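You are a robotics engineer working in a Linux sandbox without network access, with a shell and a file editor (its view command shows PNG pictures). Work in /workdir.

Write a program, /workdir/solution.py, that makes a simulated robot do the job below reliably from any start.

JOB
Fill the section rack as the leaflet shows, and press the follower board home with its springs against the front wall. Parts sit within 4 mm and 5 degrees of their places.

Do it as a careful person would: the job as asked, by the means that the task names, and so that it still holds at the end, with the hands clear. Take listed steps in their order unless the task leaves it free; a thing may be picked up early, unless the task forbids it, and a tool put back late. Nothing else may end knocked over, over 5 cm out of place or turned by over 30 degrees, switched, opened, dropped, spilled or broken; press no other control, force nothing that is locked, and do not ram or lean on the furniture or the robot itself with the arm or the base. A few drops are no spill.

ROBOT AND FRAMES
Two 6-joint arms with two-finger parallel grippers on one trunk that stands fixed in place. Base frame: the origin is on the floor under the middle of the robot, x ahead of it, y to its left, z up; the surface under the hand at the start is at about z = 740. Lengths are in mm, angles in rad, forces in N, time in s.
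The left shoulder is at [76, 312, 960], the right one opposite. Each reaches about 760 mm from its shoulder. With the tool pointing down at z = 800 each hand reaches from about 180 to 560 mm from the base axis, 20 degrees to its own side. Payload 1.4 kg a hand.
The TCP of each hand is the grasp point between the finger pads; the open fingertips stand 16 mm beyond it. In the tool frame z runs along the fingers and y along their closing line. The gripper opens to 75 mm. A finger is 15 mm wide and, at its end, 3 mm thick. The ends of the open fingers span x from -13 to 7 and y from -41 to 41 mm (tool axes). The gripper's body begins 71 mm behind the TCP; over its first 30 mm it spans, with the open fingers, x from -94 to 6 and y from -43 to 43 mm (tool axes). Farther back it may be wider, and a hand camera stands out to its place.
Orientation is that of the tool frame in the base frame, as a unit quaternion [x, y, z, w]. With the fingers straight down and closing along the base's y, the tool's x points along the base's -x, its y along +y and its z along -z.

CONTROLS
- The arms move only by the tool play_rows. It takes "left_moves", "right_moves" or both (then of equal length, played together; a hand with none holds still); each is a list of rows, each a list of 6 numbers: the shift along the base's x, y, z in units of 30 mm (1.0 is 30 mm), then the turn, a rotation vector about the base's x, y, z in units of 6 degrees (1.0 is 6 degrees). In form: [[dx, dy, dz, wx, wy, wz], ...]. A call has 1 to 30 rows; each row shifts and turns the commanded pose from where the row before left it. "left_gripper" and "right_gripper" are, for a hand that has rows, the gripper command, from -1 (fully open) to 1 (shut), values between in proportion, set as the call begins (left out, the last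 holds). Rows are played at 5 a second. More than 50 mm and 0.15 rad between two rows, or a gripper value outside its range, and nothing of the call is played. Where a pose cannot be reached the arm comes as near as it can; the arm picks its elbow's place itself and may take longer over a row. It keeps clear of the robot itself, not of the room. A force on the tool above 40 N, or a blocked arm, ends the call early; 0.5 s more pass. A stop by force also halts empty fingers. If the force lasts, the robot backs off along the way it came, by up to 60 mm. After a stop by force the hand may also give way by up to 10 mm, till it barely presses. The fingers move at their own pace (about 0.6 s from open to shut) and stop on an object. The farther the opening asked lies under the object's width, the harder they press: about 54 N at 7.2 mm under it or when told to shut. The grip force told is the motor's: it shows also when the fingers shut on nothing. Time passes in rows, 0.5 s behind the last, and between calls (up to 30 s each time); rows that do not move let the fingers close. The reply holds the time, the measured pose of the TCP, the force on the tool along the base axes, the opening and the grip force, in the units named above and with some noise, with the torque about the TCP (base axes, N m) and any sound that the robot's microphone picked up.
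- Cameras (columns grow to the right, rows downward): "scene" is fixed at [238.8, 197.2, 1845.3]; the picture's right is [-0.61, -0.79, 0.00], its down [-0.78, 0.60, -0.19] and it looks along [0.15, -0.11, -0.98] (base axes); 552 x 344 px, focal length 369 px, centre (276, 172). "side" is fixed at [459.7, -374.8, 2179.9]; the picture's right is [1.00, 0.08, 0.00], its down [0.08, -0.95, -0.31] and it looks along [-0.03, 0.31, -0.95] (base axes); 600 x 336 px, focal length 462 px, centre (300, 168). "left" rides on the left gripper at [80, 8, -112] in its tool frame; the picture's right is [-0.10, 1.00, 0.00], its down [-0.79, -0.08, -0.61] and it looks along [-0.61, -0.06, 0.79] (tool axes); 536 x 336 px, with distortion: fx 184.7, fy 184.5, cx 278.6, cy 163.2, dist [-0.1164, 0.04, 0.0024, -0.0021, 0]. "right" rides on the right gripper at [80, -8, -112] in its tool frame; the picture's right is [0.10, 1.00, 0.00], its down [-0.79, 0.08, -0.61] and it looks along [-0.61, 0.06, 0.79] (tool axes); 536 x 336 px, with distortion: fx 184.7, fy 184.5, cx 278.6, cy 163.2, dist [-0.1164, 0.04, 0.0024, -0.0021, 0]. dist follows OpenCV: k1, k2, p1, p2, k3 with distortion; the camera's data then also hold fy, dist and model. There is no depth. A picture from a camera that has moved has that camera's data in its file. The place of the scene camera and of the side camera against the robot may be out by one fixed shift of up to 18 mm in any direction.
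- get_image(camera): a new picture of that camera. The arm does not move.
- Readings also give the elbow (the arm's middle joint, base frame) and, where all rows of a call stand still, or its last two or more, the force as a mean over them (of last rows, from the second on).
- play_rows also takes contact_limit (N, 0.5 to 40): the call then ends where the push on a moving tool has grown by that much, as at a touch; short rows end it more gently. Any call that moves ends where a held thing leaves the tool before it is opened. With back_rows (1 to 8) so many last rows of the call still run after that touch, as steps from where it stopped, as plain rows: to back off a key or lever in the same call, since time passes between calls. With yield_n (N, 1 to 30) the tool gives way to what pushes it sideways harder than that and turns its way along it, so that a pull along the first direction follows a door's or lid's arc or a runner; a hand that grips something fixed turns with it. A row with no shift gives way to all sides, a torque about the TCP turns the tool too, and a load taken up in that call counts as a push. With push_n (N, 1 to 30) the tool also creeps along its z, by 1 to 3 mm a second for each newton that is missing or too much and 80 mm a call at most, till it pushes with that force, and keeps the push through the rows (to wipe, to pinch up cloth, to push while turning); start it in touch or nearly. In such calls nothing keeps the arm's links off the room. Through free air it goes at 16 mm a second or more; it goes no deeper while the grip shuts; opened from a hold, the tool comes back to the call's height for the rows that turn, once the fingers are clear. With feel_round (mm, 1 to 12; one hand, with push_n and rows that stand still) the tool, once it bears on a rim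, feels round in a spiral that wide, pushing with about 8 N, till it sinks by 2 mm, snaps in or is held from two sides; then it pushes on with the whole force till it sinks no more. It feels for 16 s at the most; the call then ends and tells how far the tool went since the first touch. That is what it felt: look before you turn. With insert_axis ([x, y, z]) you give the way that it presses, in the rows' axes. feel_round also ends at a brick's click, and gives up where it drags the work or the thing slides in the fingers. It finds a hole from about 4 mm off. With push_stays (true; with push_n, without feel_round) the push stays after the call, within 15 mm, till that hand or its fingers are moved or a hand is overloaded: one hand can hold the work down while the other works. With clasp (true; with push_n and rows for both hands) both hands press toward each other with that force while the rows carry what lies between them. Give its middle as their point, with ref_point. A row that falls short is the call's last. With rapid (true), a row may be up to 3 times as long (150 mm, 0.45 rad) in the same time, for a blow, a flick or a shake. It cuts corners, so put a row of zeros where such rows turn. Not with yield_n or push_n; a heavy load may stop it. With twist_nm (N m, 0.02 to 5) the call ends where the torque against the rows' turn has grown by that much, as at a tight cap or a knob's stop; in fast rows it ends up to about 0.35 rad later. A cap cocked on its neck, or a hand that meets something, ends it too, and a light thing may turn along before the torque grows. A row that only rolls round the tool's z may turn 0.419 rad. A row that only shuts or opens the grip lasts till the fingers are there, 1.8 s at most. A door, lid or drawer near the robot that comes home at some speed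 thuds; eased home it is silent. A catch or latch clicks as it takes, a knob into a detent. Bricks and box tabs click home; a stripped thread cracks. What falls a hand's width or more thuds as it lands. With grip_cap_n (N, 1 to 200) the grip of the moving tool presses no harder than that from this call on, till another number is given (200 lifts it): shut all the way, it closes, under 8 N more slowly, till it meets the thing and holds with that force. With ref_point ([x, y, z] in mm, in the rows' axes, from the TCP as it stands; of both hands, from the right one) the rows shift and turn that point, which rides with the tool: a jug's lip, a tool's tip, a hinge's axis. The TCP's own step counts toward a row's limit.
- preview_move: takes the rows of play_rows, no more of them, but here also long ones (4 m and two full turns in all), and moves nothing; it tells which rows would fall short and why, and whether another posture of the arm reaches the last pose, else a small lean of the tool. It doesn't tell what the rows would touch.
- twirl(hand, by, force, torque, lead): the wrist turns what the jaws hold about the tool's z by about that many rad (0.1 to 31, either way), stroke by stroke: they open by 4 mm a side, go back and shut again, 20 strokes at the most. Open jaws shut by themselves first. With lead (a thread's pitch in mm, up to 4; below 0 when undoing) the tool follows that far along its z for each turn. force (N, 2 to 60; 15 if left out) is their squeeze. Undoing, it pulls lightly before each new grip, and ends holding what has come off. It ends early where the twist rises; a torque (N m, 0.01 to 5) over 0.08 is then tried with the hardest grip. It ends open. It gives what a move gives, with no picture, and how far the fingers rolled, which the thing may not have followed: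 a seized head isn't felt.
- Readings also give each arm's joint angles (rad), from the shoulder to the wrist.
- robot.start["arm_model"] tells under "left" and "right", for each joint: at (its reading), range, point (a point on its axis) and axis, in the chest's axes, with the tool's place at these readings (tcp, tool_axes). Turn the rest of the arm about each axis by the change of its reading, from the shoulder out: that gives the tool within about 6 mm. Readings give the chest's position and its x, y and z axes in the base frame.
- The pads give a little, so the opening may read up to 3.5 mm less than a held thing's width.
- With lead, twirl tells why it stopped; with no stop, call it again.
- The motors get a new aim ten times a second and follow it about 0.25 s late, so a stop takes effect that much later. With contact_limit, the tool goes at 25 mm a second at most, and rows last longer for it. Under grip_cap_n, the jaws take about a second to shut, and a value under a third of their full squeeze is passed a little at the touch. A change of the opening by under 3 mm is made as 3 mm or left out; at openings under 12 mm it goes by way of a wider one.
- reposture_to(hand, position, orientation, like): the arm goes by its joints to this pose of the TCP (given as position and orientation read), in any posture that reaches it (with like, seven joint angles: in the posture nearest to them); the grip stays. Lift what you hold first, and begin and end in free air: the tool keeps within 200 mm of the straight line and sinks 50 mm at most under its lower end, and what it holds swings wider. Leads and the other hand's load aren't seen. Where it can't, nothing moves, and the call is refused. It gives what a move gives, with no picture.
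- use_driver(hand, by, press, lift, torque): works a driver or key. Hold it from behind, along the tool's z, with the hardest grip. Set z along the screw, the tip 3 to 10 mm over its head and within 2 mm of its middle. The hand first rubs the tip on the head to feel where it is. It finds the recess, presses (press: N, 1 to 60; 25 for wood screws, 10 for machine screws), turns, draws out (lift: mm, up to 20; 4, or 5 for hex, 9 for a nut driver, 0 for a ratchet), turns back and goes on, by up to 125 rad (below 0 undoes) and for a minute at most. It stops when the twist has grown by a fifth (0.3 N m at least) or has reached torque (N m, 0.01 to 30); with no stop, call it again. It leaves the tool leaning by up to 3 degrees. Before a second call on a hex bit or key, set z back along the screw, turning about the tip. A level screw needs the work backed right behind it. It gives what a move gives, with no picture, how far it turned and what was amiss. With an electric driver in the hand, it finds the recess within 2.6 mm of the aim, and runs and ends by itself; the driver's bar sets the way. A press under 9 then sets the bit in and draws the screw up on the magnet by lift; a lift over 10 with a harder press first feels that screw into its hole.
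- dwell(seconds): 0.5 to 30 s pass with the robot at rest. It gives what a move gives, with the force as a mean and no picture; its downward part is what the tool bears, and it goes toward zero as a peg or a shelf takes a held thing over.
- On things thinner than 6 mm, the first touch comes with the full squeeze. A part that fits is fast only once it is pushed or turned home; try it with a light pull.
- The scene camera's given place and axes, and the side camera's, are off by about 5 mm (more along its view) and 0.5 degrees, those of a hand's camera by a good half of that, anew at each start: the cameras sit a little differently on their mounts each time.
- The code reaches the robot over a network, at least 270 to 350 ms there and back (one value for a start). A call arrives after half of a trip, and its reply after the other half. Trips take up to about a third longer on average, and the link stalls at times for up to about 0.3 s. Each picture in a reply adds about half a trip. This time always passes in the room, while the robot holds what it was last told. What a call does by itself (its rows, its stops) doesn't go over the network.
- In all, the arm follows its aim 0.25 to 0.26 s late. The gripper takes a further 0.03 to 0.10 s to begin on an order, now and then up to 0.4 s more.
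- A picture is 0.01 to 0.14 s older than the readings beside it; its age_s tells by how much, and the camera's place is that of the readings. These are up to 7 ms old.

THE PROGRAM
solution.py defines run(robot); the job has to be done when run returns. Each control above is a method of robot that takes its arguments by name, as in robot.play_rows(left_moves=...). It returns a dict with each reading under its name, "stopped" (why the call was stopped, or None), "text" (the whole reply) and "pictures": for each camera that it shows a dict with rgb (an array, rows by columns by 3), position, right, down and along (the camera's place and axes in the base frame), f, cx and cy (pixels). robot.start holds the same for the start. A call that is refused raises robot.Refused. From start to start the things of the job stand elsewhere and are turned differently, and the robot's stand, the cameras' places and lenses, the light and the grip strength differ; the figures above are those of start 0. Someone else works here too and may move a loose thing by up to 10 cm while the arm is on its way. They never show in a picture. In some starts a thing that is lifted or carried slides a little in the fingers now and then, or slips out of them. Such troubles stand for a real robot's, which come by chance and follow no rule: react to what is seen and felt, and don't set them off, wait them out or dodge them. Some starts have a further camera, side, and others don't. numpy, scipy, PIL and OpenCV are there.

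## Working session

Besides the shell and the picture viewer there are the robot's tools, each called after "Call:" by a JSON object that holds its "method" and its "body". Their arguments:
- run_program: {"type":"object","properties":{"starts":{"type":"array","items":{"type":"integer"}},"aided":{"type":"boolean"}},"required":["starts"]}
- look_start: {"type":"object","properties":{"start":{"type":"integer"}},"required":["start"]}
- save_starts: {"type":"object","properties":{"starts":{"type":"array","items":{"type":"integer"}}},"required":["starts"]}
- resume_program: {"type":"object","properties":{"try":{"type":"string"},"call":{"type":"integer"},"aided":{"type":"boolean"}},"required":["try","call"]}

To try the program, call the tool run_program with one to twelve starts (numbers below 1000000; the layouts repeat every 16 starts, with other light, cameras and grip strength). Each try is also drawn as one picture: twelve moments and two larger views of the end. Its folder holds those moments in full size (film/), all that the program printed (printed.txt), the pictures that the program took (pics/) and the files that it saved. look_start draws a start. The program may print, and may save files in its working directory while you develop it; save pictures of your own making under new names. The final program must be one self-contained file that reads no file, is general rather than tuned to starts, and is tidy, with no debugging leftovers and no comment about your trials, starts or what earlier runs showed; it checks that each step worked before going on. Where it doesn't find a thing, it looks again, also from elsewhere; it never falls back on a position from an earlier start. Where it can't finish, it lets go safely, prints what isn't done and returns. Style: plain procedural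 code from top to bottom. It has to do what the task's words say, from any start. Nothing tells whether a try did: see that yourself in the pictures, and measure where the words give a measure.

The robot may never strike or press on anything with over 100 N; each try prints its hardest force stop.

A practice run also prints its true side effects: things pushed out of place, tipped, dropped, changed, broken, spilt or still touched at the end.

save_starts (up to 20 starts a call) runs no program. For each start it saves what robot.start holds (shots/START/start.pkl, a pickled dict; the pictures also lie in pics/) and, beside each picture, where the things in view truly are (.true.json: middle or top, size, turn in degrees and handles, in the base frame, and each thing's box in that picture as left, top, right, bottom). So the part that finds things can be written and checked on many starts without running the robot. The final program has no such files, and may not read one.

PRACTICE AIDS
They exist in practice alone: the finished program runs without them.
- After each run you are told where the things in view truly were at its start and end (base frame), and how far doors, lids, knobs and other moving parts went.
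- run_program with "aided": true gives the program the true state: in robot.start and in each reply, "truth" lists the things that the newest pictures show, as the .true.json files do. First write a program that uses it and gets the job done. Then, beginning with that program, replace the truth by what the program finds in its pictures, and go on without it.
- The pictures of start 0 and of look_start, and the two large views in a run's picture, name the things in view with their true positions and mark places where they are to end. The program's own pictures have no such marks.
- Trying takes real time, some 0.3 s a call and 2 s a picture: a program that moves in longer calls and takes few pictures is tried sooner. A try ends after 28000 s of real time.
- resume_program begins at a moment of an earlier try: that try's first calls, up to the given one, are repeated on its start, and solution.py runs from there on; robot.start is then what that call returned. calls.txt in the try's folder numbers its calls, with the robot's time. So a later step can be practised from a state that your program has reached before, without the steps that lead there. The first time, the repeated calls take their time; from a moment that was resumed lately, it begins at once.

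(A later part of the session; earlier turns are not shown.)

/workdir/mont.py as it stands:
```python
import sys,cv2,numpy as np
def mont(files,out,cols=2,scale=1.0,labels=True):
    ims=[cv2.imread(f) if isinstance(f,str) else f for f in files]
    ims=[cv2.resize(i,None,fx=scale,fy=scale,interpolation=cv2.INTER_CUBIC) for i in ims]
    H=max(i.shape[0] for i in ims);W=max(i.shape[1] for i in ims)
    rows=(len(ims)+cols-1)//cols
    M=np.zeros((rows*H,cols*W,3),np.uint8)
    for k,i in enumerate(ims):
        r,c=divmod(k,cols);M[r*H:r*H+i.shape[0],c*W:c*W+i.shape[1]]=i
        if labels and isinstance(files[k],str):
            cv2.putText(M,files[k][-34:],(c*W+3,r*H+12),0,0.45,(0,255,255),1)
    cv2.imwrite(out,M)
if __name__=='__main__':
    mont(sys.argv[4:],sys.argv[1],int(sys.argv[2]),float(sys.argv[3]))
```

View /workdir/v/a.png

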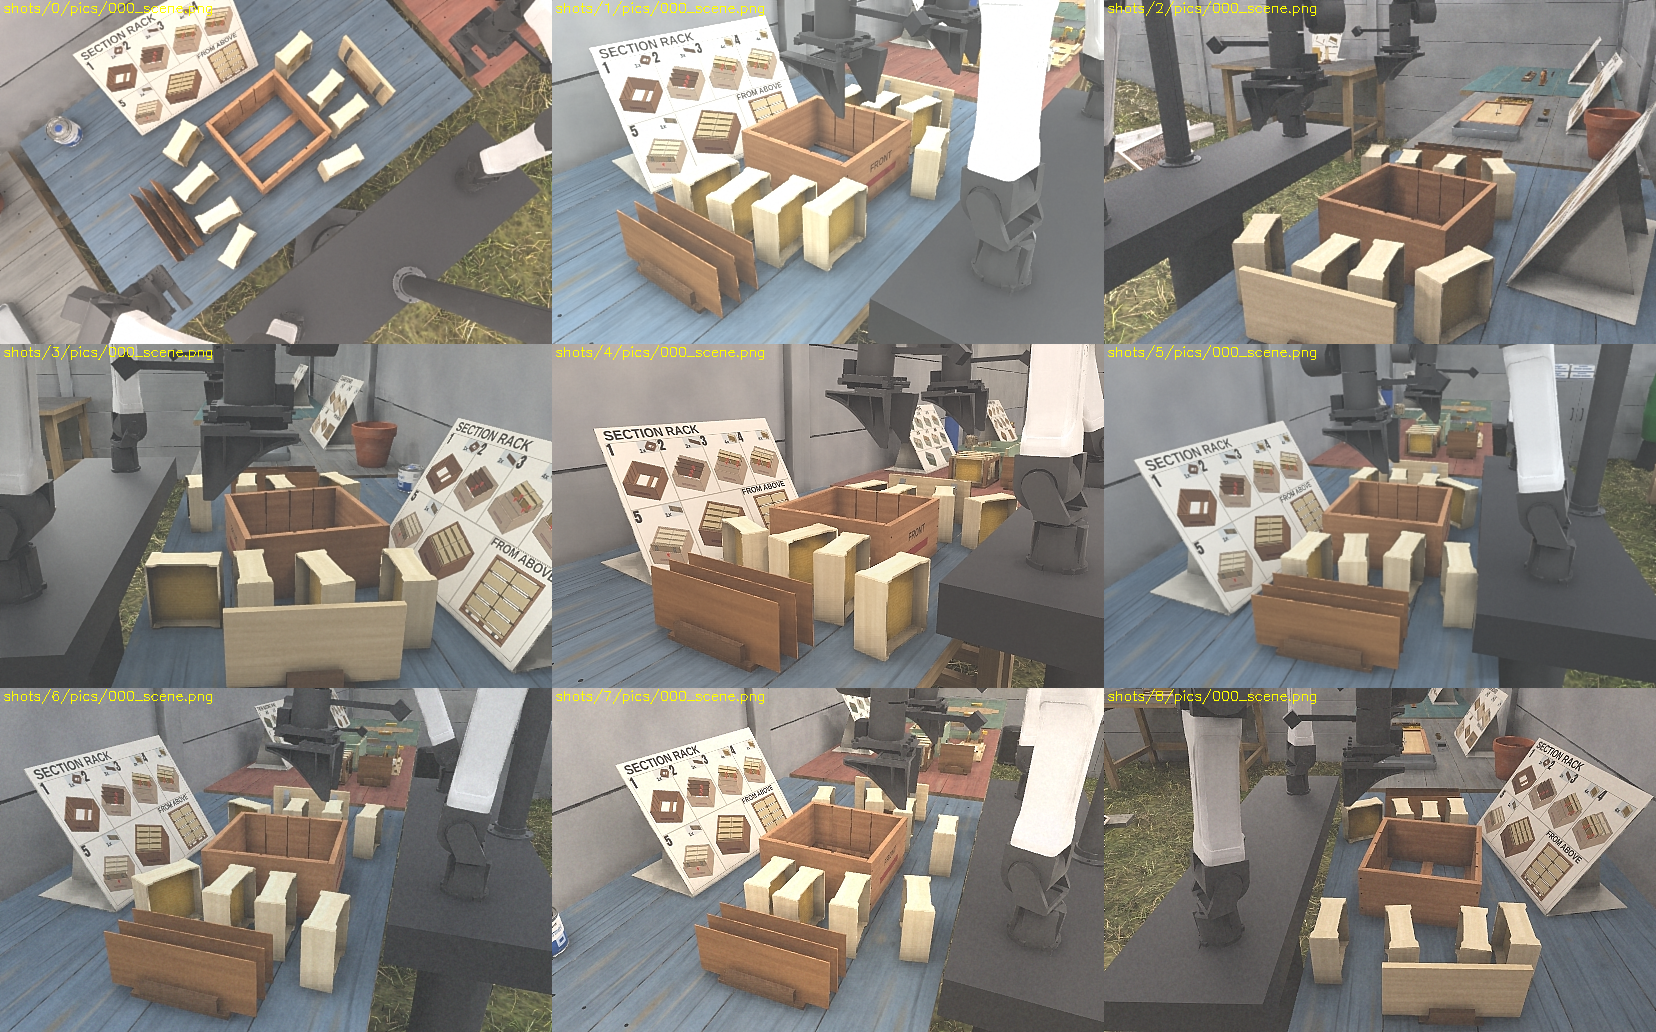

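View /workdir/v/b.png

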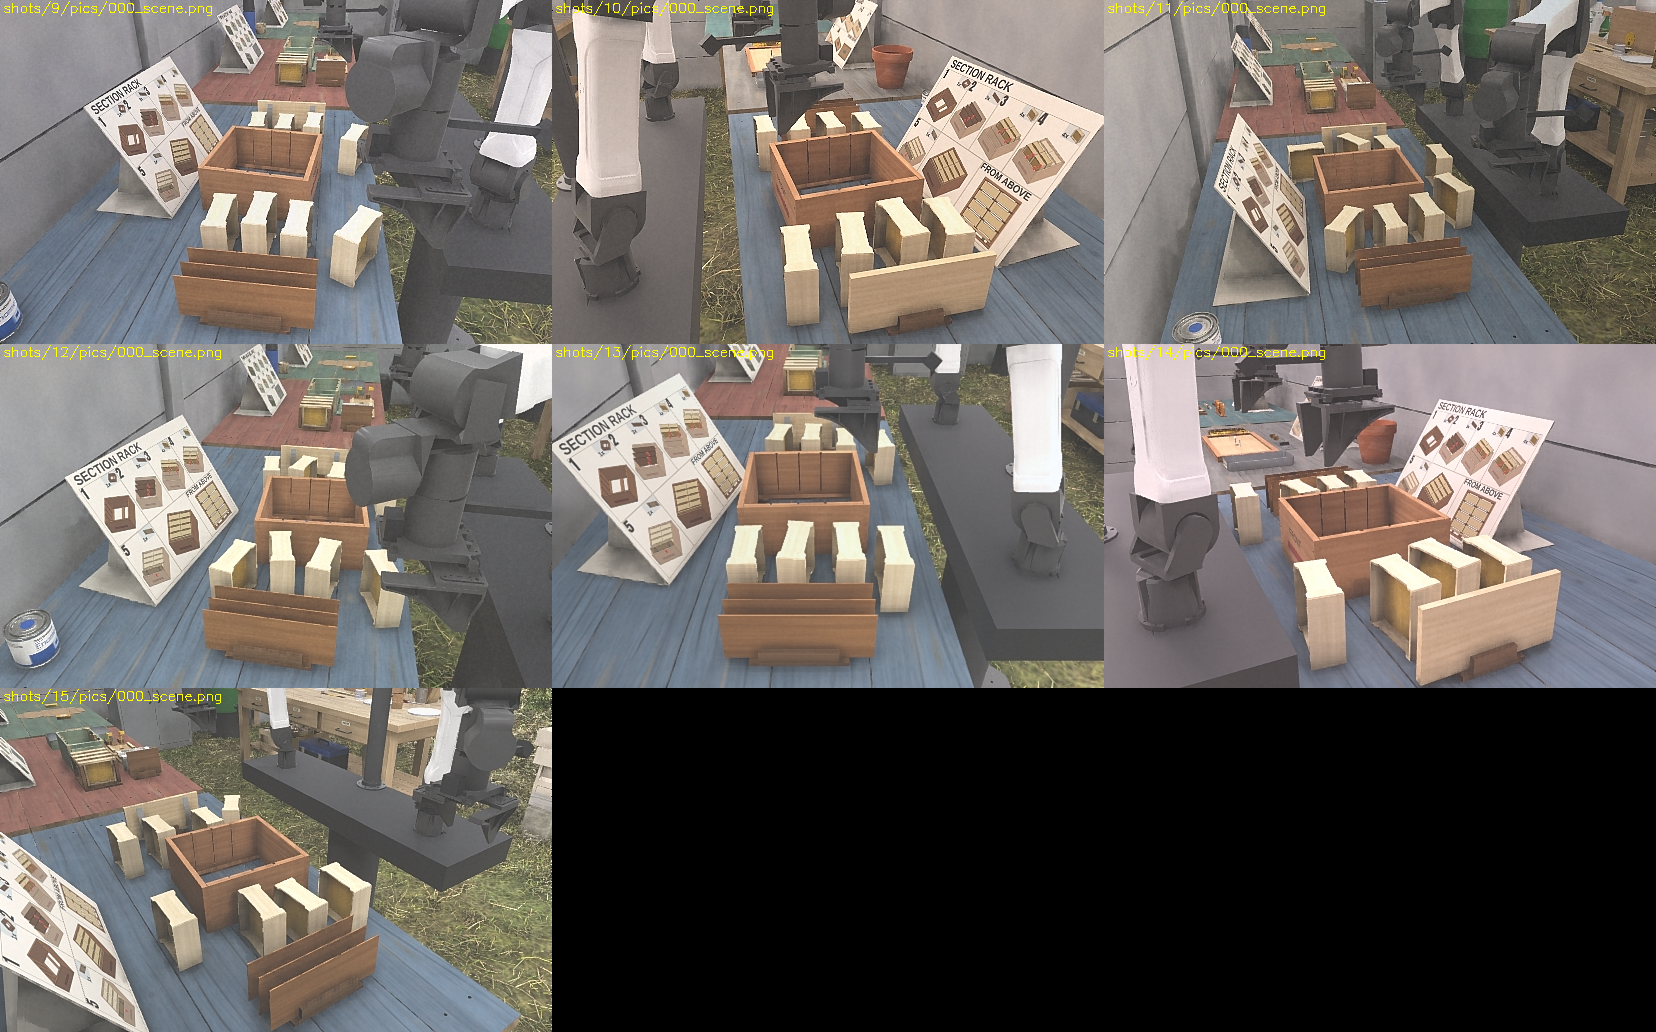

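View /workdir/v/c.png

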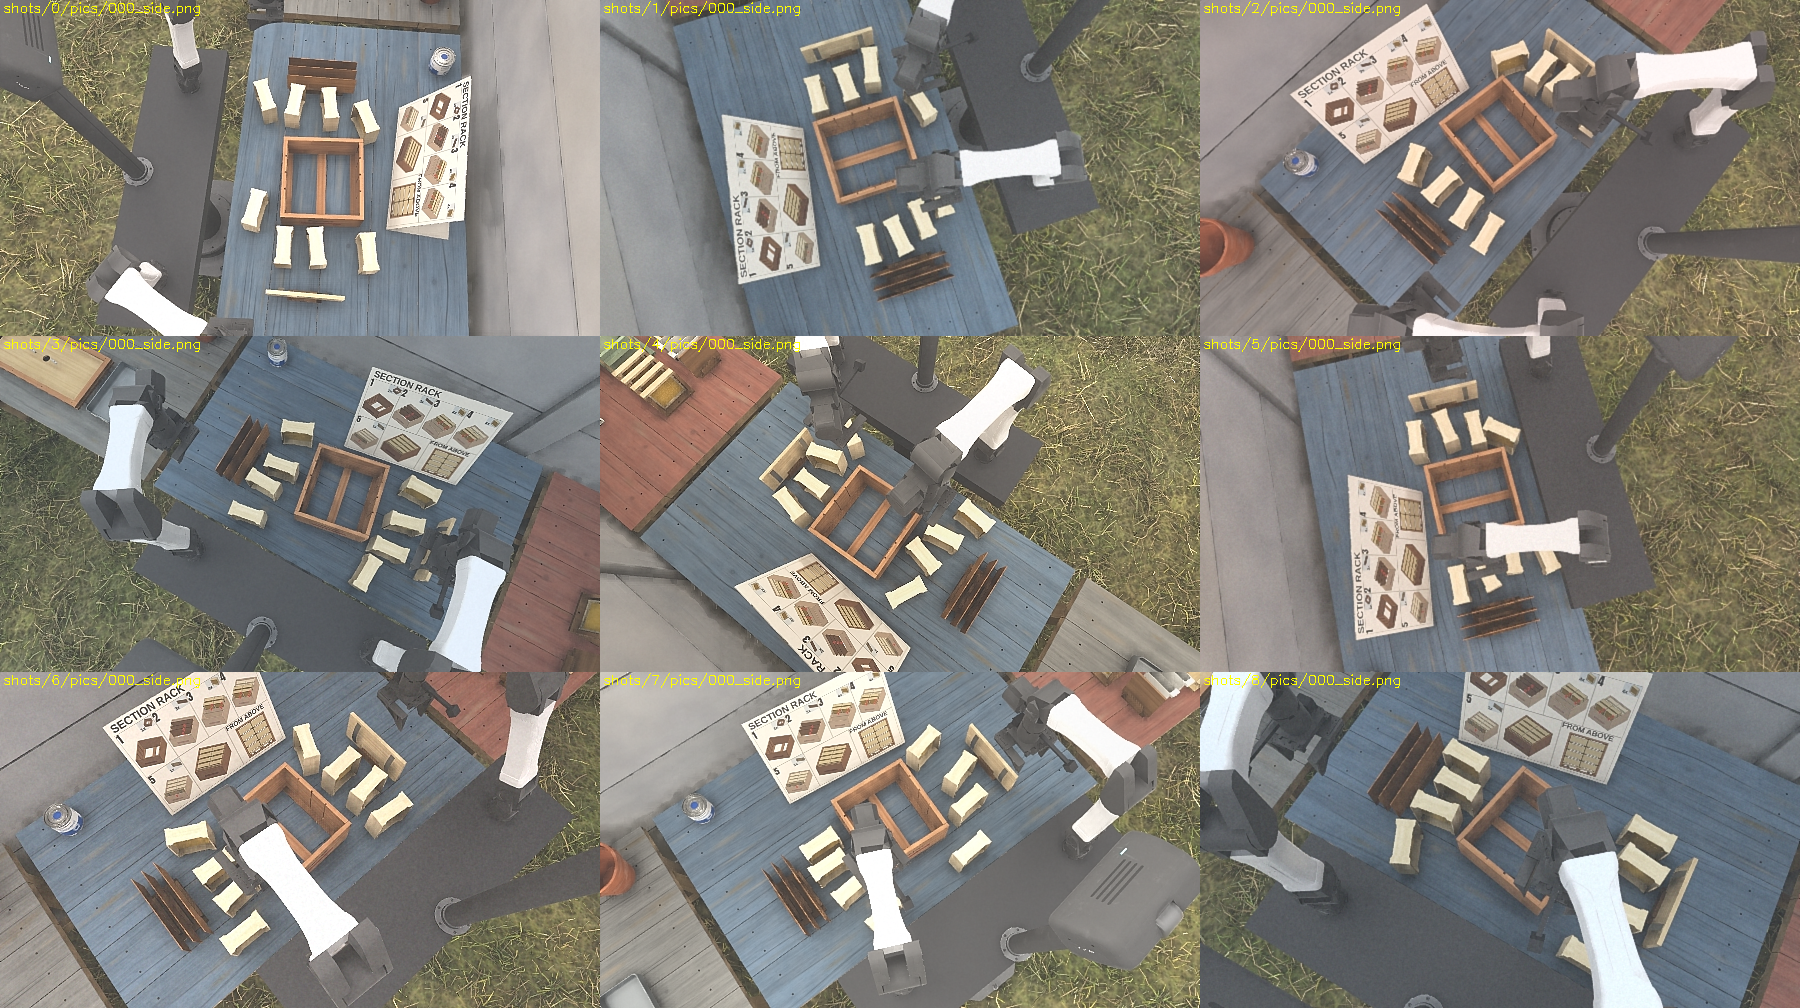

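View /workdir/v/d.png

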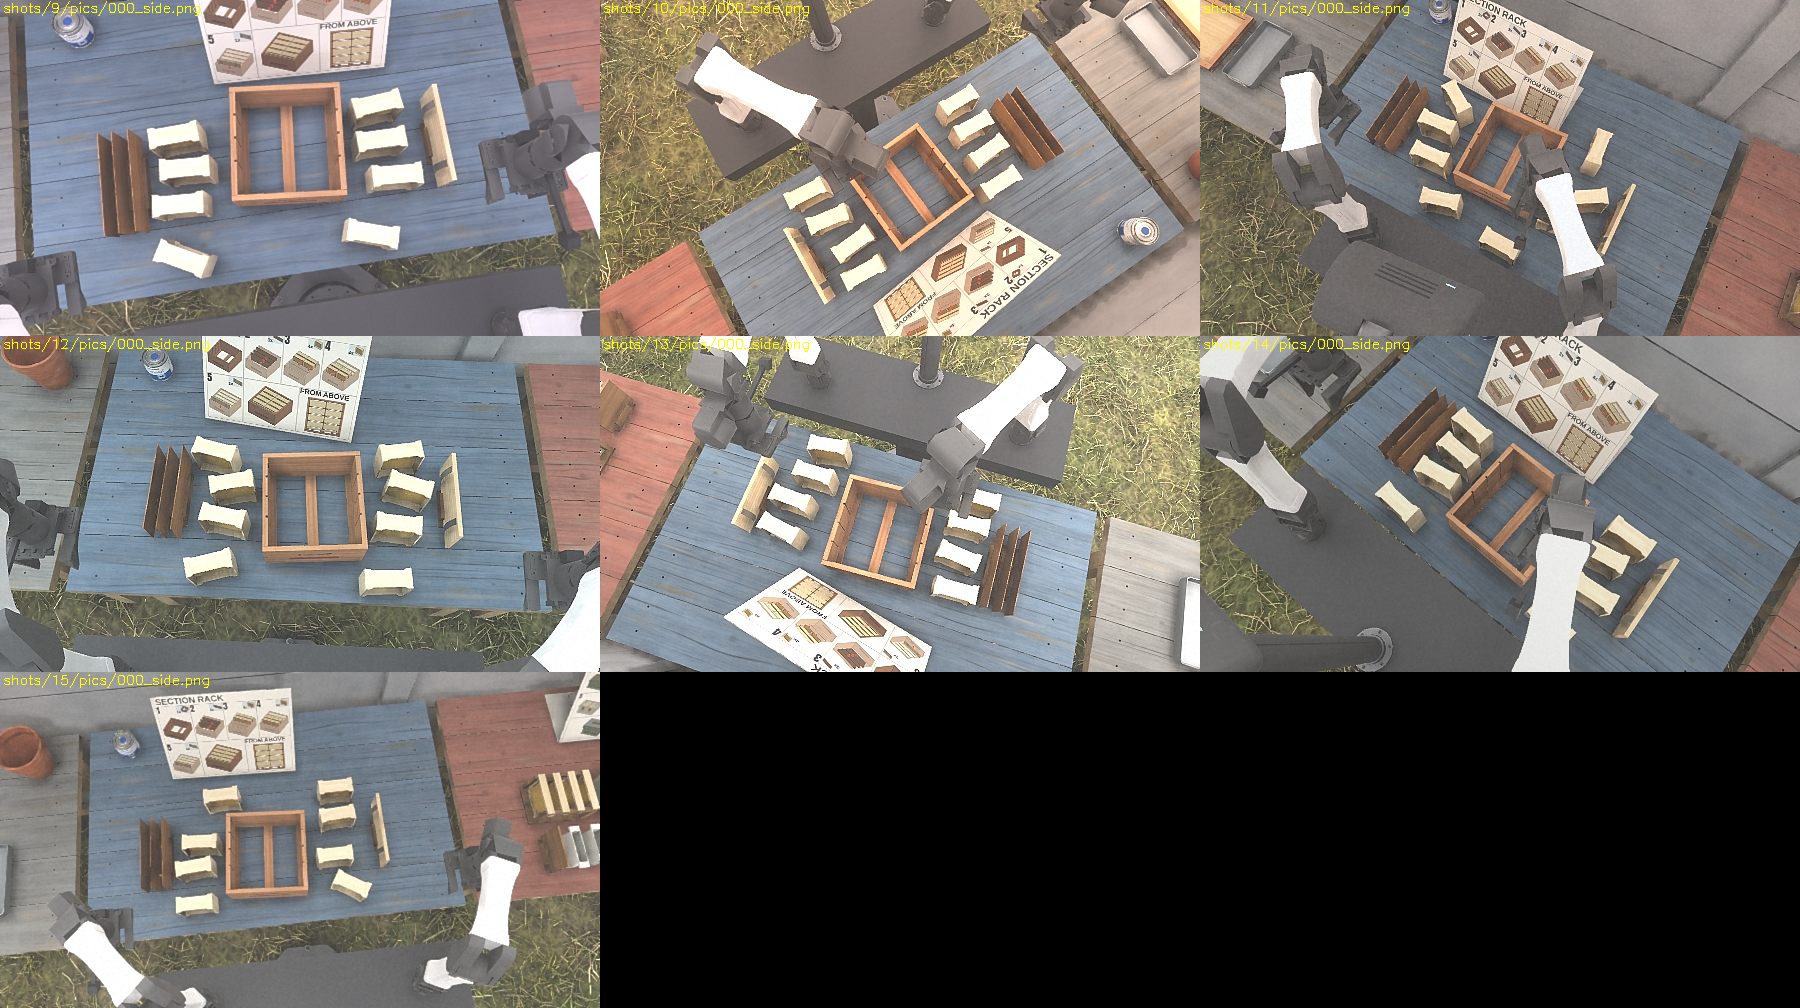

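```bash
cd /workdir; python3 -c "
import json,pickle,numpy as np
for s in range(16):
    T={}
    for c in ['side','scene']:
        for t in json.load(open(f'shots/{s}/pics/000_{c}.true.json'))['things']:
            T[(t['name'],tuple(t['centre']))]=t
    st=pickle.load(open(f'shots/{s}/start.pkl','rb'))
    print(s,st['left_position'],st['right_position'],st['chest position'], [ (c,np.round(p['position']).tolist(),p['f'],p['rgb'].shape[:2]) for c,p in st['pictures'].items()])
    for n in sorted(set(k[0] for k in T)):
        print('   ',n[:8],[(int(t['centre'][0]),int(t['centre'][1]),int(t['centre'][2]),int(t['yaw'])) for k,t in T.items() if k[0]==n],set(tuple(t['size']) for k,t in T.items() if k[0]==n))
"
python3 - <<'E'
import cv2
im=cv2.imread('/workdir/shots/1/pics/000_scene.png')[10:200,30:250]
a=cv2.resize(im,None,fx=4,fy=4,interpolation=cv2.INTER_CUBIC)
im=cv2.imread('/workdir/shots/10/pics/000_scene.png')[50:280,330:552]
b=cv2.resize(im,None,fx=4,fy=4,interpolation=cv2.INTER_CUBIC)
import sys;sys.path.insert(0,'/workdir')
from mont import mont
mont([a,b],'/workdir/v/a.png',2)
E
```

```text
0 [249.6, 477.3, 1002.6] [276.2, -445.7, 1000.3] [-0.0, 0.2, 960.0] [('scene', [239.0, 197.0, 1845.0], 369.1, (344, 552)), ('right', [197.0, -452.0, 1112.0], 184.7, (336, 536)), ('left', [170.0, 484.0, 1114.0], 184.7, (336, 536)), ('side', [460.0, -375.0, 2180.0], 461.6, (336, 600))]
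    comb sec [(625, 242, 794, -67), (648, -176, 794, -82), (508, 280, 794, -81), (498, -173, 794, -80), (396, 282, 794, -97), (403, -178, 794, -89), (299, 291, 794, -68), (306, -75, 794, -100)] {(108.0, 48.0, 108.0)}
    section  [(501, 31, 798, 3)] {(242.0, 250.0, 116.0)}
    separato [(475, 439, 792, 0), (475, 406, 792, 0), (475, 371, 792, 0)] {(226.0, 2.0, 88.0)}
    sprung f [(475, -304, 802, -180)] {(216.0, 21.0, 108.0)}
1 [313.1, 239.2, 1001.9] [267.6, -46.2, 1002.6] [-0.1, 0.1, 959.9] [('scene', [-41.0, 771.0, 1260.0], 472.6, (344, 552)), ('right', [188.0, -57.0, 1114.0], 184.7, (336, 536)), ('left', [233.0, 249.0, 1112.0], 184.7, (336, 536)), ('side', [463.0, 313.0, 2154.0], 461.6, (336, 600))]
    comb sec [(561, 332, 794, -93), (580, -123, 794, -92), (476, 335, 794, -82), (487, -129, 794, -88), (398, 310, 794, -86), (402, -158, 794, -102), (329, 268, 794, -91), (298, -12, 794, -75)] {(108.0, 48.0, 108.0)}
    section  [(486, 77, 798, -90)] {(242.0, 250.0, 116.0)}
    separato [(475, 489, 792, 0), (475, 456, 792, 0), (475, 421, 792, 0)] {(226.0, 2.0, 88.0)}
    sprung f [(475, -254, 802, -180)] {(216.0, 21.0, 108.0)}
2 [251.0, 476.3, 1000.1] [260.7, -79.6, 1002.3] [0.0, 0.1, 960.1] [('scene', [745.0, -725.0, 1181.0], 468.4, (344, 552)), ('right', [180.0, -89.0, 1113.0], 184.7, (336, 536)), ('left', [172.0, 483.0, 1112.0], 184.7, (336, 536)), ('side', [264.0, 271.0, 1801.0], 338.7, (336, 600))]
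    comb sec [(603, 273, 794, -66), (621, -177, 794, -118), (497, 266, 794, -93), (517, -205, 794, -86), (397, 265, 794, -80), (443, -215, 794, -95), (306, 277, 794, -79), (303, -190, 794, -70)] {(108.0, 48.0, 108.0)}
    section  [(481, 37, 798, -99)] {(242.0, 250.0, 116.0)}
    separato [(475, 439, 792, 0), (475, 406, 792, 0), (475, 371, 792, 0)] {(226.0, 2.0, 88.0)}
    sprung f [(475, -304, 802, -180)] {(216.0, 21.0, 108.0)}
3 [268.3, 455.6, 999.9] [306.1, -300.6, 999.1] [-0.1, -0.1, 960.2] [('scene', [343.0, -840.0, 1154.0], 468.7, (344, 552)), ('right', [227.0, -310.0, 1110.0], 184.7, (336, 536)), ('left', [189.0, 461.0, 1111.0], 184.7, (336, 536)), ('side', [161.0, -16.0, 1839.0], 316.0, (336, 600))]
    comb sec [(570, 219, 794, -69), (578, -240, 794, -91), (429, 204, 794, -81), (455, -238, 794, -77), (352, 227, 794, -92), (353, -228, 794, -86), (237, 223, 794, -80), (254, -197, 794, 176)] {(108.0, 48.0, 108.0)}
    section  [(448, -11, 798, -81)] {(242.0, 250.0, 116.0)}
    separato [(425, 389, 792, 0), (425, 356, 792, 0), (425, 321, 792, 0)] {(226.0, 2.0, 88.0)}
    sprung f [(425, -354, 802, -180)] {(216.0, 21.0, 108.0)}
4 [309.4, 250.1, 1002.4] [266.3, -37.3, 1004.9] [-0.0, 0.1, 960.2] [('scene', [-10.0, 923.0, 1080.0], 472.6, (344, 552)), ('right', [188.0, -49.0, 1116.0], 184.7, (336, 536)), ('left', [228.0, 257.0, 1112.0], 184.7, (336, 536)), ('side', [560.0, 342.0, 1780.0], 320.3, (336, 600))]
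    comb sec [(542, 344, 794, 153), (539, -92, 794, -103), (429, 326, 794, -104), (448, -79, 794, -90), (346, 341, 794, -82), (349, -112, 794, 108), (240, 387, 794, -97), (240, -99, 794, -120)] {(108.0, 48.0, 108.0)}
    section  [(440, 129, 798, -89)] {(242.0, 250.0, 116.0)}
    separato [(425, 539, 792, 0), (425, 506, 792, 0), (425, 471, 792, 0)] {(226.0, 2.0, 88.0)}
    sprung f [(425, -204, 802, -180)] {(216.0, 21.0, 108.0)}
5 [323.5, 228.9, 1001.9] [306.9, -300.9, 995.2] [-0.2, -0.0, 960.0] [('scene', [178.0, 894.0, 1188.0], 403.6, (344, 552)), ('right', [227.0, -308.0, 1106.0], 184.7, (336, 536)), ('left', [243.0, 237.0, 1112.0], 184.7, (336, 536)), ('side', [359.0, 346.0, 2143.0], 441.8, (336, 600))]
    comb sec [(463, 286, 794, -93), (491, -180, 794, 84), (379, 270, 794, -76), (394, -193, 794, -81), (292, 239, 794, -96), (305, -166, 794, -90), (195, 262, 794, -81), (231, -137, 796, -39)] {(108.0, 48.0, 108.0)}
    leaflet [(641, 161, 873, -98)] {(420.0, 193.0, 265.0)}
    section  [(360, 40, 798, -90)] {(242.0, 250.0, 116.0)}
    separato [(375, 439, 792, 0), (375, 406, 792, 0), (375, 371, 792, 0)] {(226.0, 2.0, 88.0)}
    sprung f [(375, -304, 802, 180)] {(216.0, 21.0, 108.0)}
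6 [277.7, 284.9, 1001.7] [396.8, -304.4, 882.9] [0.0, 0.0, 959.9] [('scene', [149.0, 956.0, 1189.0], 438.5, (344, 552)), ('right', [316.0, -312.0, 994.0], 184.7, (336, 536)), ('left', [197.0, 292.0, 1112.0], 184.7, (336, 536)), ('side', [104.0, 360.0, 1781.0], 378.2, (336, 600))]
    comb sec [(543, 362, 794, -117), (551, -55, 794, 156), (426, 354, 794, -92), (433, -85, 794, -86), (343, 356, 794, -84), (340, -98, 794, -83), (250, 402, 794, -91), (246, -93, 794, -95)] {(108.0, 48.0, 108.0)}
    section  [(401, 150, 798, -86)] {(242.0, 250.0, 116.0)}
    separato [(425, 539, 792, 0), (425, 506, 792, 0), (425, 471, 792, 0)] {(226.0, 2.0, 88.0)}
    sprung f [(425, -204, 802, -180)] {(216.0, 21.0, 108.0)}
7 [278.9, 185.7, 1001.9] [306.3, -300.2, 998.3] [-0.0, 0.2, 959.9] [('scene', [144.0, 838.0, 1245.0], 417.9, (344, 552)), ('right', [226.0, -309.0, 1110.0], 184.7, (336, 536)), ('left', [198.0, 194.0, 1113.0], 184.7, (336, 536)), ('side', [94.0, 285.0, 2111.0], 461.6, (336, 600))]
    comb sec [(500, 265, 794, -90), (576, -165, 794, -76), (433, 280, 794, -91), (442, -201, 794, -73), (342, 266, 794, -85), (347, -158, 794, -84), (233, 233, 794, -76), (232, -74, 794, -86)] {(108.0, 48.0, 108.0)}
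    section  [(451, 54, 798, -93)] {(242.0, 250.0, 116.0)}
    separato [(425, 439, 792, 0), (425, 406, 792, 0), (425, 371, 792, 0)] {(226.0, 2.0, 88.0)}
    sprung f [(425, -304, 802, -180)] {(216.0, 21.0, 108.0)}
8 [269.3, 452.5, 1000.7] [250.7, -100.5, 1025.6] [0.0, -0.1, 960.0] [('scene', [341.0, -768.0, 1303.0], 389.7, (344, 552)), ('right', [172.0, -110.0, 1138.0], 184.7, (336, 536)), ('left', [190.0, 459.0, 1112.0], 184.7, (336, 536)), ('side', [114.0, -92.0, 1790.0], 422.3, (336, 600))]
    comb sec [(510, 227, 794, -92), (545, -252, 794, -93), (434, 206, 794, -91), (470, -265, 794, -98), (360, 224, 794, -83), (347, -263, 794, -85), (249, 242, 794, 25), (223, -244, 794, -92)] {(108.0, 48.0, 108.0)}
    section  [(406, -10, 798, 169)] {(242.0, 250.0, 116.0)}
    separato [(425, 389, 792, 0), (425, 356, 792, 0), (425, 321, 792, 0)] {(226.0, 2.0, 88.0)}
    sprung f [(425, -354, 802, -180)] {(216.0, 21.0, 108.0)}
9 [234.1, 495.6, 1000.2] [306.1, -300.0, 999.4] [0.1, 0.0, 960.0] [('scene', [365.0, 911.0, 1295.0], 384.3, (344, 552)), ('right', [228.0, -310.0, 1108.0], 184.7, (336, 536)), ('left', [154.0, 501.0, 1112.0], 184.7, (336, 536)), ('side', [260.0, 93.0, 1824.0], 457.2, (336, 600))]
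    comb sec [(556, 321, 794, -88), (561, -131, 794, -85), (480, 304, 794, -93), (480, -126, 794, -90), (404, 326, 794, -93), (398, -145, 794, -94), (291, 330, 794, -118), (283, -72, 794, -108)] {(108.0, 48.0, 108.0)}
    section  [(506, 78, 798, -96)] {(242.0, 250.0, 116.0)}
    separato [(475, 489, 792, 0), (475, 456, 792, 0), (475, 421, 792, 0)] {(226.0, 2.0, 88.0)}
    sprung f [(475, -254, 802, -180)] {(216.0, 21.0, 108.0)}
10 [270.2, 453.3, 999.7] [305.0, -130.2, 1002.6] [0.0, -0.1, 960.0] [('scene', [242.0, -777.0, 1264.0], 426.5, (344, 552)), ('right', [226.0, -140.0, 1114.0], 184.7, (336, 536)), ('left', [192.0, 460.0, 1112.0], 184.7, (336, 536)), ('side', [560.0, -126.0, 1819.0], 365.8, (336, 600))]
    comb sec [(564, 188, 794, -90), (568, -246, 794, -94), (475, 210, 794, -87), (492, -231, 794, -86), (394, 215, 794, 87), (402, -255, 794, -100), (310, 223, 794, -90), (311, -272, 794, -94)] {(108.0, 48.0, 108.0)}
    section  [(441, -26, 798, -86)] {(242.0, 250.0, 116.0)}
    separato [(475, 389, 792, 0), (475, 356, 792, 0), (475, 321, 792, 0)] {(226.0, 2.0, 88.0)}
    sprung f [(475, -354, 802, -180)] {(216.0, 21.0, 108.0)}
11 [226.2, 500.6, 1000.1] [264.8, -53.0, 1003.0] [0.0, 0.0, 959.9] [('scene', [653.0, 1211.0, 1393.0], 472.6, (344, 552)), ('right', [186.0, -64.0, 1115.0], 184.7, (336, 536)), ('left', [146.0, 506.0, 1111.0], 184.7, (336, 536)), ('side', [11.0, -118.0, 2088.0], 461.6, (336, 600))]
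    comb sec [(541, 314, 794, -123), (595, -128, 794, -175), (442, 322, 794, -86), (444, -163, 794, -58), (346, 289, 794, -86), (348, -118, 794, -82), (245, 196, 794, -74), (215, -8, 794, -90)] {(108.0, 48.0, 108.0)}
    section  [(453, 83, 798, -88)] {(242.0, 250.0, 116.0)}
    separato [(425, 489, 792, 0), (425, 456, 792, 0), (425, 421, 792, 0)] {(226.0, 2.0, 88.0)}
    sprung f [(425, -254, 802, -180)] {(216.0, 21.0, 108.0)}
12 [281.3, 435.0, 998.6] [242.4, -488.1, 1006.2] [-0.0, -0.0, 960.0] [('scene', [420.0, 848.0, 1334.0], 426.4, (344, 552)), ('right', [163.0, -494.0, 1118.0], 184.7, (336, 536)), ('left', [203.0, 441.0, 1111.0], 184.7, (336, 536)), ('side', [115.0, -54.0, 1850.0], 443.0, (336, 600))]
    comb sec [(624, 190, 794, -103), (639, -283, 794, -81), (538, 138, 794, -77), (549, -303, 794, -106), (449, 151, 794, -99), (447, -270, 794, -95), (333, 171, 794, -74), (313, -241, 794, -86)] {(108.0, 48.0, 108.0)}
    section  [(495, -64, 798, -86)] {(242.0, 250.0, 116.0)}
    separato [(525, 339, 792, 0), (525, 306, 792, 0), (525, 271, 792, 0)] {(226.0, 2.0, 88.0)}
    sprung f [(525, -404, 802, -180)] {(216.0, 21.0, 108.0)}
13 [306.0, 133.0, 1002.5] [306.0, -301.0, 997.9] [-0.1, -0.1, 960.1] [('scene', [380.0, 816.0, 1305.0], 433.5, (344, 552)), ('right', [227.0, -309.0, 1109.0], 184.7, (336, 536)), ('left', [226.0, 141.0, 1113.0], 184.7, (336, 536)), ('side', [618.0, 114.0, 1785.0], 367.1, (336, 600))]
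    comb sec [(521, 237, 794, -88), (506, -247, 794, -99), (436, 223, 794, -97), (420, -251, 794, -93), (346, 226, 794, -88), (334, -218, 794, -90), (268, 237, 794, -89), (245, -208, 794, -82)] {(108.0, 48.0, 108.0)}
    section  [(431, 11, 798, -87)] {(242.0, 250.0, 116.0)}
    separato [(425, 389, 792, 0), (425, 356, 792, 0), (425, 321, 792, 0)] {(226.0, 2.0, 88.0)}
    sprung f [(425, -354, 802, -180)] {(216.0, 21.0, 108.0)}
14 [283.7, 430.4, 999.3] [279.4, -180.3, 1001.5] [0.1, -0.1, 960.2] [('scene', [64.0, -817.0, 1150.0], 472.6, (344, 552)), ('right', [200.0, -190.0, 1113.0], 184.7, (336, 536)), ('left', [205.0, 437.0, 1112.0], 184.7, (336, 536)), ('side', [145.0, -201.0, 1804.0], 413.6, (336, 600))]
    comb sec [(505, 185, 794, -96), (517, -300, 794, -90), (429, 167, 794, -94), (439, -274, 794, -79), (350, 168, 794, -82), (355, -303, 794, -86), (233, 193, 794, -93), (241, -267, 794, -98)] {(108.0, 48.0, 108.0)}
    section  [(400, -49, 798, -92)] {(242.0, 250.0, 116.0)}
    separato [(425, 339, 792, 0), (425, 306, 792, 0), (425, 271, 792, 0)] {(226.0, 2.0, 88.0)}
    sprung f [(425, -404, 802, -180)] {(216.0, 21.0, 108.0)}
15 [229.0, 497.1, 998.7] [285.4, -421.5, 999.8] [-0.1, -0.0, 959.9] [('scene', [862.0, 854.0, 1326.0], 418.2, (344, 552)), ('right', [208.0, -428.0, 1113.0], 184.7, (336, 536)), ('left', [150.0, 503.0, 1111.0], 184.7, (336, 536)), ('side', [140.0, 34.0, 2224.0], 461.6, (336, 600))]
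    comb sec [(685, 230, 794, -89), (675, -135, 794, -89), (539, 304, 794, -94), (584, -130, 794, -87), (463, 326, 794, -86), (456, -106, 794, -90), (351, 328, 794, -90), (360, -145, 794, -121)] {(108.0, 48.0, 108.0)}
    divider [(405, -798, 800, 0)] {(127.0, 6.0, 104.0)}
    section  [(485, 102, 798, -94)] {(242.0, 250.0, 116.0)}
    separato [(525, 489, 792, 0), (525, 456, 792, 0), (525, 421, 792, 0)] {(226.0, 2.0, 88.0)}
    sprung f [(525, -254, 802, -180)] {(216.0, 21.0, 108.0)}
```

View /workdir/v/a.png

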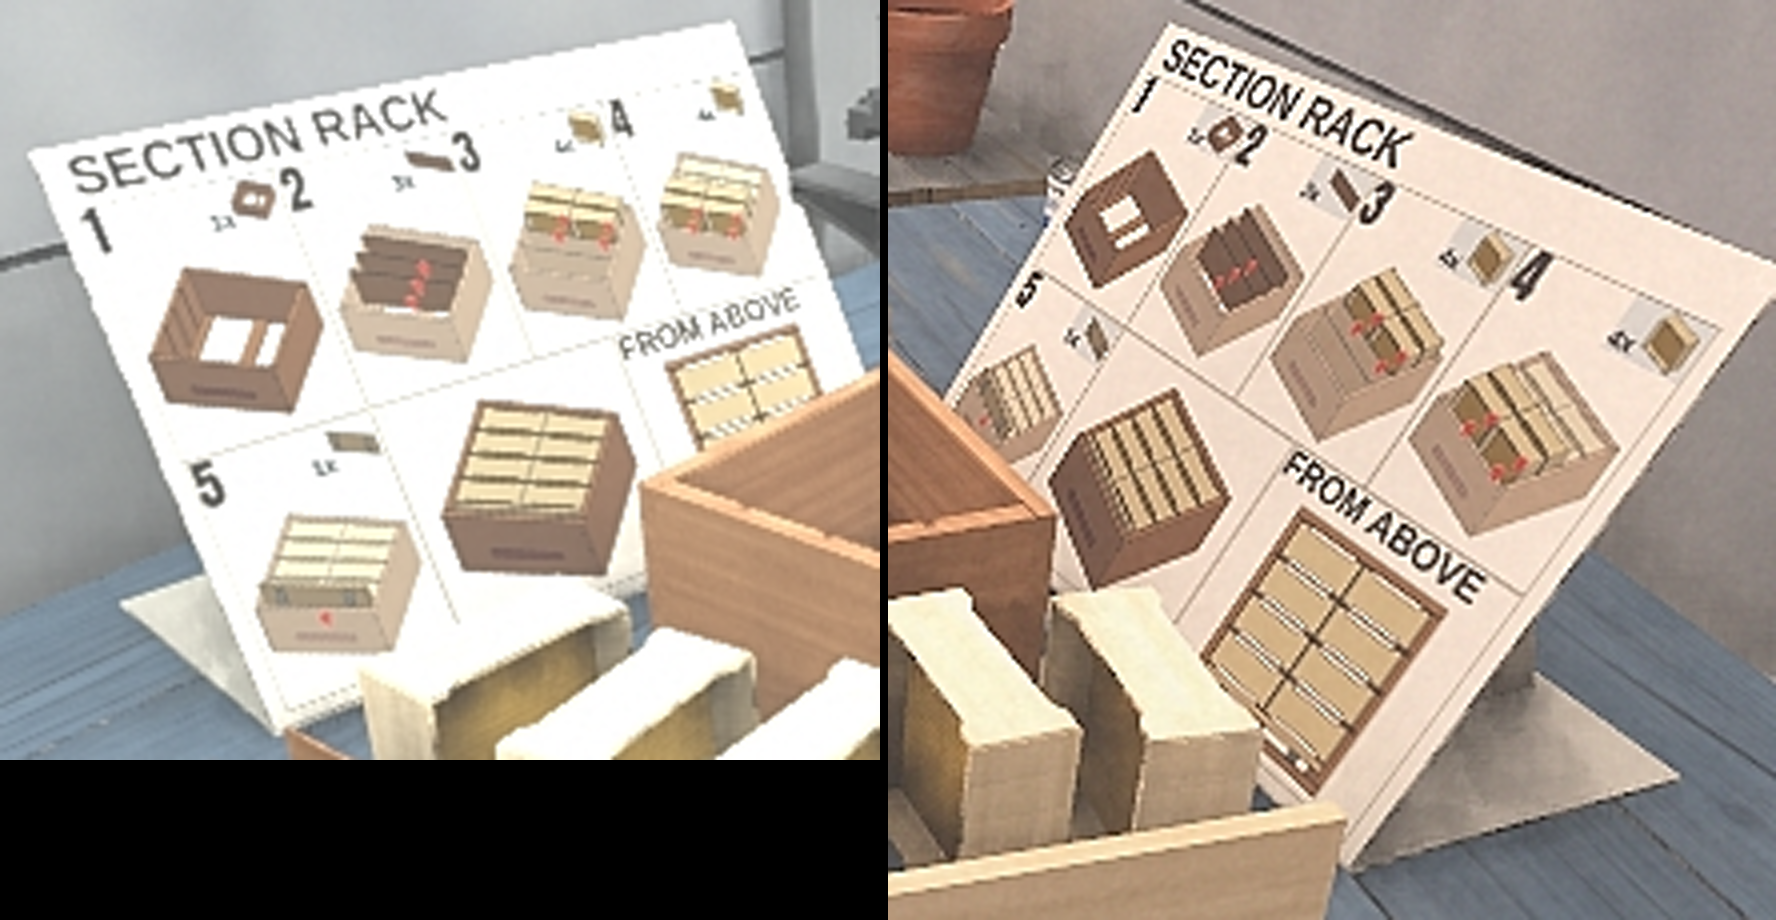

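```bash
cd /workdir; cat > solution.py <<'E'
import numpy as np, pickle, time, json
from scipy.spatial.transform import Rotation as Rot
DOWN=np.array([[-1,0,0],[0,1,0],[0,0,-1.]])
def rz(a): return Rot.from_euler('z',a,degrees=True).as_matrix()
def ry(a): return Rot.from_euler('y',a,degrees=True).as_matrix()
def rx(a): return Rot.from_euler('x',a,degrees=True).as_matrix()
def run(robot):
    last=robot.start
    print(last.get('truth'))
    cmd={h:(np.array(last[h+'_position']),Rot.from_quat(last[h+'_orientation']).as_matrix()) for h in('left','right')}
    log=[]
    def go(h,p,R,**k):
        p=np.array(p,float)
        p0,R0=cmd[h]; d=p-p0; w=Rot.from_matrix(R@R0.T).as_rotvec()
        n=int(max(1,np.ceil(np.linalg.norm(d)/30),np.ceil(np.linalg.norm(w)/0.12)))
        rows=[list(d/n/30)+list(np.degrees(w)/n/6)]*n+[[0]*6]*2
        t=time.time()
        r=robot.play_rows(**{h+'_moves':rows},**k)
        cmd[h]=(p,R)
        e=Rot.from_matrix(Rot.from_quat(r[h+'_orientation']).as_matrix()@R.T).as_rotvec(degrees=True)
        print(h,p,'err',np.round(np.array(r[h+'_position'])-p,1),np.round(e,1),r['stopped'],list(r['pictures']),'F',r[h+'_wrist_force'],'t',r['t'],'real',round(time.time()-t,2))
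        log.append(r)
        return r
    def pic(c):
        t=time.time()
        r=robot.get_image(camera=c); log.append(r); print('pic',c,list(r['pictures']),r['t'] if 't' in r else None,round(time.time()-t,2)); return r
    r=go('right',[270,-300,1050],DOWN); print(r['text']); print(r.keys())
    r=go('left',[400,77,1000],DOWN); r=pic('left'); print(r['text']); print(r.keys()); print(r.get('truth'))
    go('left',[450,77,950],DOWN); pic('left')
    go('left',[500,77,900],DOWN); pic('left')
    go('left',[500,77,950],ry(25)@DOWN); pic('left')
    go('left',[600,120,980],ry(-25)@DOWN); pic('left')
    go('left',[680,120,950],ry(-30)@DOWN); pic('left')
    go('left',[680,220,950],ry(-30)@DOWN); pic('left')
    go('left',[475,300,1000],DOWN); pic('left')
    go('left',[475,456,900],DOWN); pic('left')
    go('left',[475,456,950],rz(90)@DOWN); pic('left')
    go('right',[475,-254,920],DOWN); pic('right')
    go('right',[475,-200,920],rz(-90)@DOWN); pic('right')
    go('right',[475,-150,920],rz(-90)@DOWN); pic('right')
    pic('side');pic('scene')
    pickle.dump(log,open('log.pkl','wb'))
E
```

```text
(no output)
```

Call:
{"method": "run_program", "body": {"starts": [1], "aided": true}}

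```text
start 1: the program ran to its end; ended at 43 s after 29 calls; force stops 0; side effects: none; picture: runs/003_start1/film.png
truly, at the start (base frame, mm): section rack middle [486.0, 77.0, 798.0], turned -90.0 degrees; separator middle [475.0, 489.0, 792.0], turned 0.0 degrees; separator middle [475.0, 456.0, 792.0], turned 0.0 degrees; separator middle [475.0, 421.0, 792.0], turned 0.0 degrees; comb section middle [561.0, 332.0, 794.0], turned -93.0 degrees; comb section middle [580.0, -123.0, 794.0], turned -92.0 degrees; comb section middle [476.0, 335.0, 794.0], turned -82.0 degrees; comb section middle [487.0, -129.0, 794.0], turned -88.0 degrees; comb section middle [398.0, 310.0, 794.0], turned -86.0 degrees; comb section middle [402.0, -158.0, 794.0], turned -102.0 degrees; comb section middle [329.0, 268.0, 794.0], turned -91.0 degrees; comb section middle [298.0, -12.0, 794.0], turned -75.0 degrees; sprung follower board middle [475.0, -254.0, 802.0], turned -180.0 degrees
truly, at the end (base frame, mm): section rack middle [486.0, 77.0, 798.0], turned -90.0 degrees; separator middle [475.0, 489.0, 792.0], turned 0.0 degrees; separator middle [476.0, 457.0, 792.0], turned 0.0 degrees; separator middle [475.0, 421.0, 792.0], turned 0.0 degrees; comb section middle [561.0, 332.0, 794.0], turned -93.0 degrees; comb section middle [580.0, -123.0, 794.0], turned -92.0 degrees; comb section middle [476.0, 335.0, 794.0], turned -82.0 degrees; comb section middle [487.0, -129.0, 794.0], turned -88.0 degrees; comb section middle [398.0, 310.0, 794.0], turned -86.0 degrees; comb section middle [402.0, -158.0, 794.0], turned -102.0 degrees; comb section middle [329.0, 268.0, 794.0], turned -91.0 degrees; comb section middle [298.0, -12.0, 794.0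], turned -75.0 degrees; sprung follower board middle [475.0, -254.0, 802.0], turned -180.0 degrees; leaflet middle [786.0, 127.0, 873.0], turned -99.0 degrees
: -86.0, 'tilt': 0, 'foot_top_z': [740.0, 848.0]}, {'name': 'comb section', 'centre': [402.0, -158.0, 794.0], 'size': [108.0, 48.0, 108.0], 'yaw': -102.0, 'tilt': 0, 'foot_top_z': [740.0, 848.0]}, {'name': 'comb section', 'centre': [329.0, 268.0, 794.0], 'size': [108.0, 48.0, 108.0], 'yaw': -91.0, 'tilt': 0, 'foot_top_z': [740.0, 848.0]}, {'name': 'comb section', 'centre': [298.0, -12.0, 794.0], 'size': [108.0, 48.0, 108.0], 'yaw': -75.0, 'tilt': 0, 'foot_top_z': [740.0, 848.0]}, {'name': 'sprung follower board', 'centre': [475.0, -254.0, 802.0], 'size': [216.0, 21.0, 108.0], 'yaw': -180.0, 'tilt': 0, 'foot_top_z': [748.0, 856.0]}, {'name': 'leaflet', 'centre': [786.0, 127.0, 873.0], 'size': [420.0, 193.0, 265.0], 'yaw': -99.0, 'tilt': 0, 'foot_top_z': [740.0, 1005.0]}]
left [450.  77. 950.] err [-28.7  37.1   5.5] [-0.9  0.2  0.3] None [] F [-4.3, 1.6, -2.5] t 6.7 real 0.49
pic left ['left'] None 0.49
left [500.  77. 900.] err [-23.   34.8   4.4] [-1.3 -0.9  0.5] None [] F [-4.7, 1.4, -1.5] t 9.2 real 0.47
pic left ['left'] None 0.42
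left [500.  77. 950.] err [-22.2  34.7 -43.1] [ -1.2 -25.8   0.6] None [] F [-5.2, 1.6, -1.3] t 10.9 real 0.32
pic left ['left'] None 0.4
left [600. 120. 980.] err [-24.4  32.9 -63.5] [ -0.8 -22.4  -0.8] None [] F [4.1, -0.9, -0.7] t 14.3 real 0.88
pic left ['left'] None 0.5
left [680. 120. 950.] err [-29.4  39.5 -49.9] [ -0.2 -23.4  -0.1] None [] F [-3.3, 0.9, -0.7] t 16.8 real 0.62
pic left ['left'] None 0.39
left [680. 220. 950.] err [-24.4  41.3 -67.3] [  0.  -22.5   0.7] None [] F [3.9, -0.1, -0.5] t 19.4 real 0.67
pic left ['left'] None 0.46
left [ 475.  300. 1000.] err [-13.6  40.7 -51.6] [  0.1 -25.1   0.2] None [] F [2.2, -0.6, 0.5] t 22.9 real 0.71
pic left ['left'] None 0.57
left [475. 456. 900.] err [-32.4  34.8 -48.4] [ -0.5 -23.2   0.6] None [] F [-2.8, -1.4, -1.2] t 26.1 real 0.65
pic left ['left'] None 0.48
left [475. 456. 950.] err [-22.9  39.5 -47. ] [24.1 -1.7 -0.7] None [] F [-2.8, -0.4, -0.3] t 30.8 real 1.0
pic left ['left'] None 0.55
right [ 475. -254.  920.] err [ -3.2  78.2 -13.9] [-0.1 -1.  -0.1] None [] F [-4.3, 0.0, 0.0] t 34.4 real 0.76
pic right ['right'] None 0.43
right [ 475. -200.  920.] err [ -2.5  72.3 -26.4] [-0.8  1.6  1. ] None [] F [2.7, 0.6, 1.1] t 39.1 real 0.95
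pic right ['right'] None 0.74
right [ 475. -150.  920.] err [-1.8 75.4 -9.7] [ 0.3 -1.1  1.1] None [] F [-3.3, -1.4, -1.2] t 41.3 real 0.39
pic right ['right'] None 0.45
pic side ['side'] None 0.4
pic scene ['scene'] None 0.37
```

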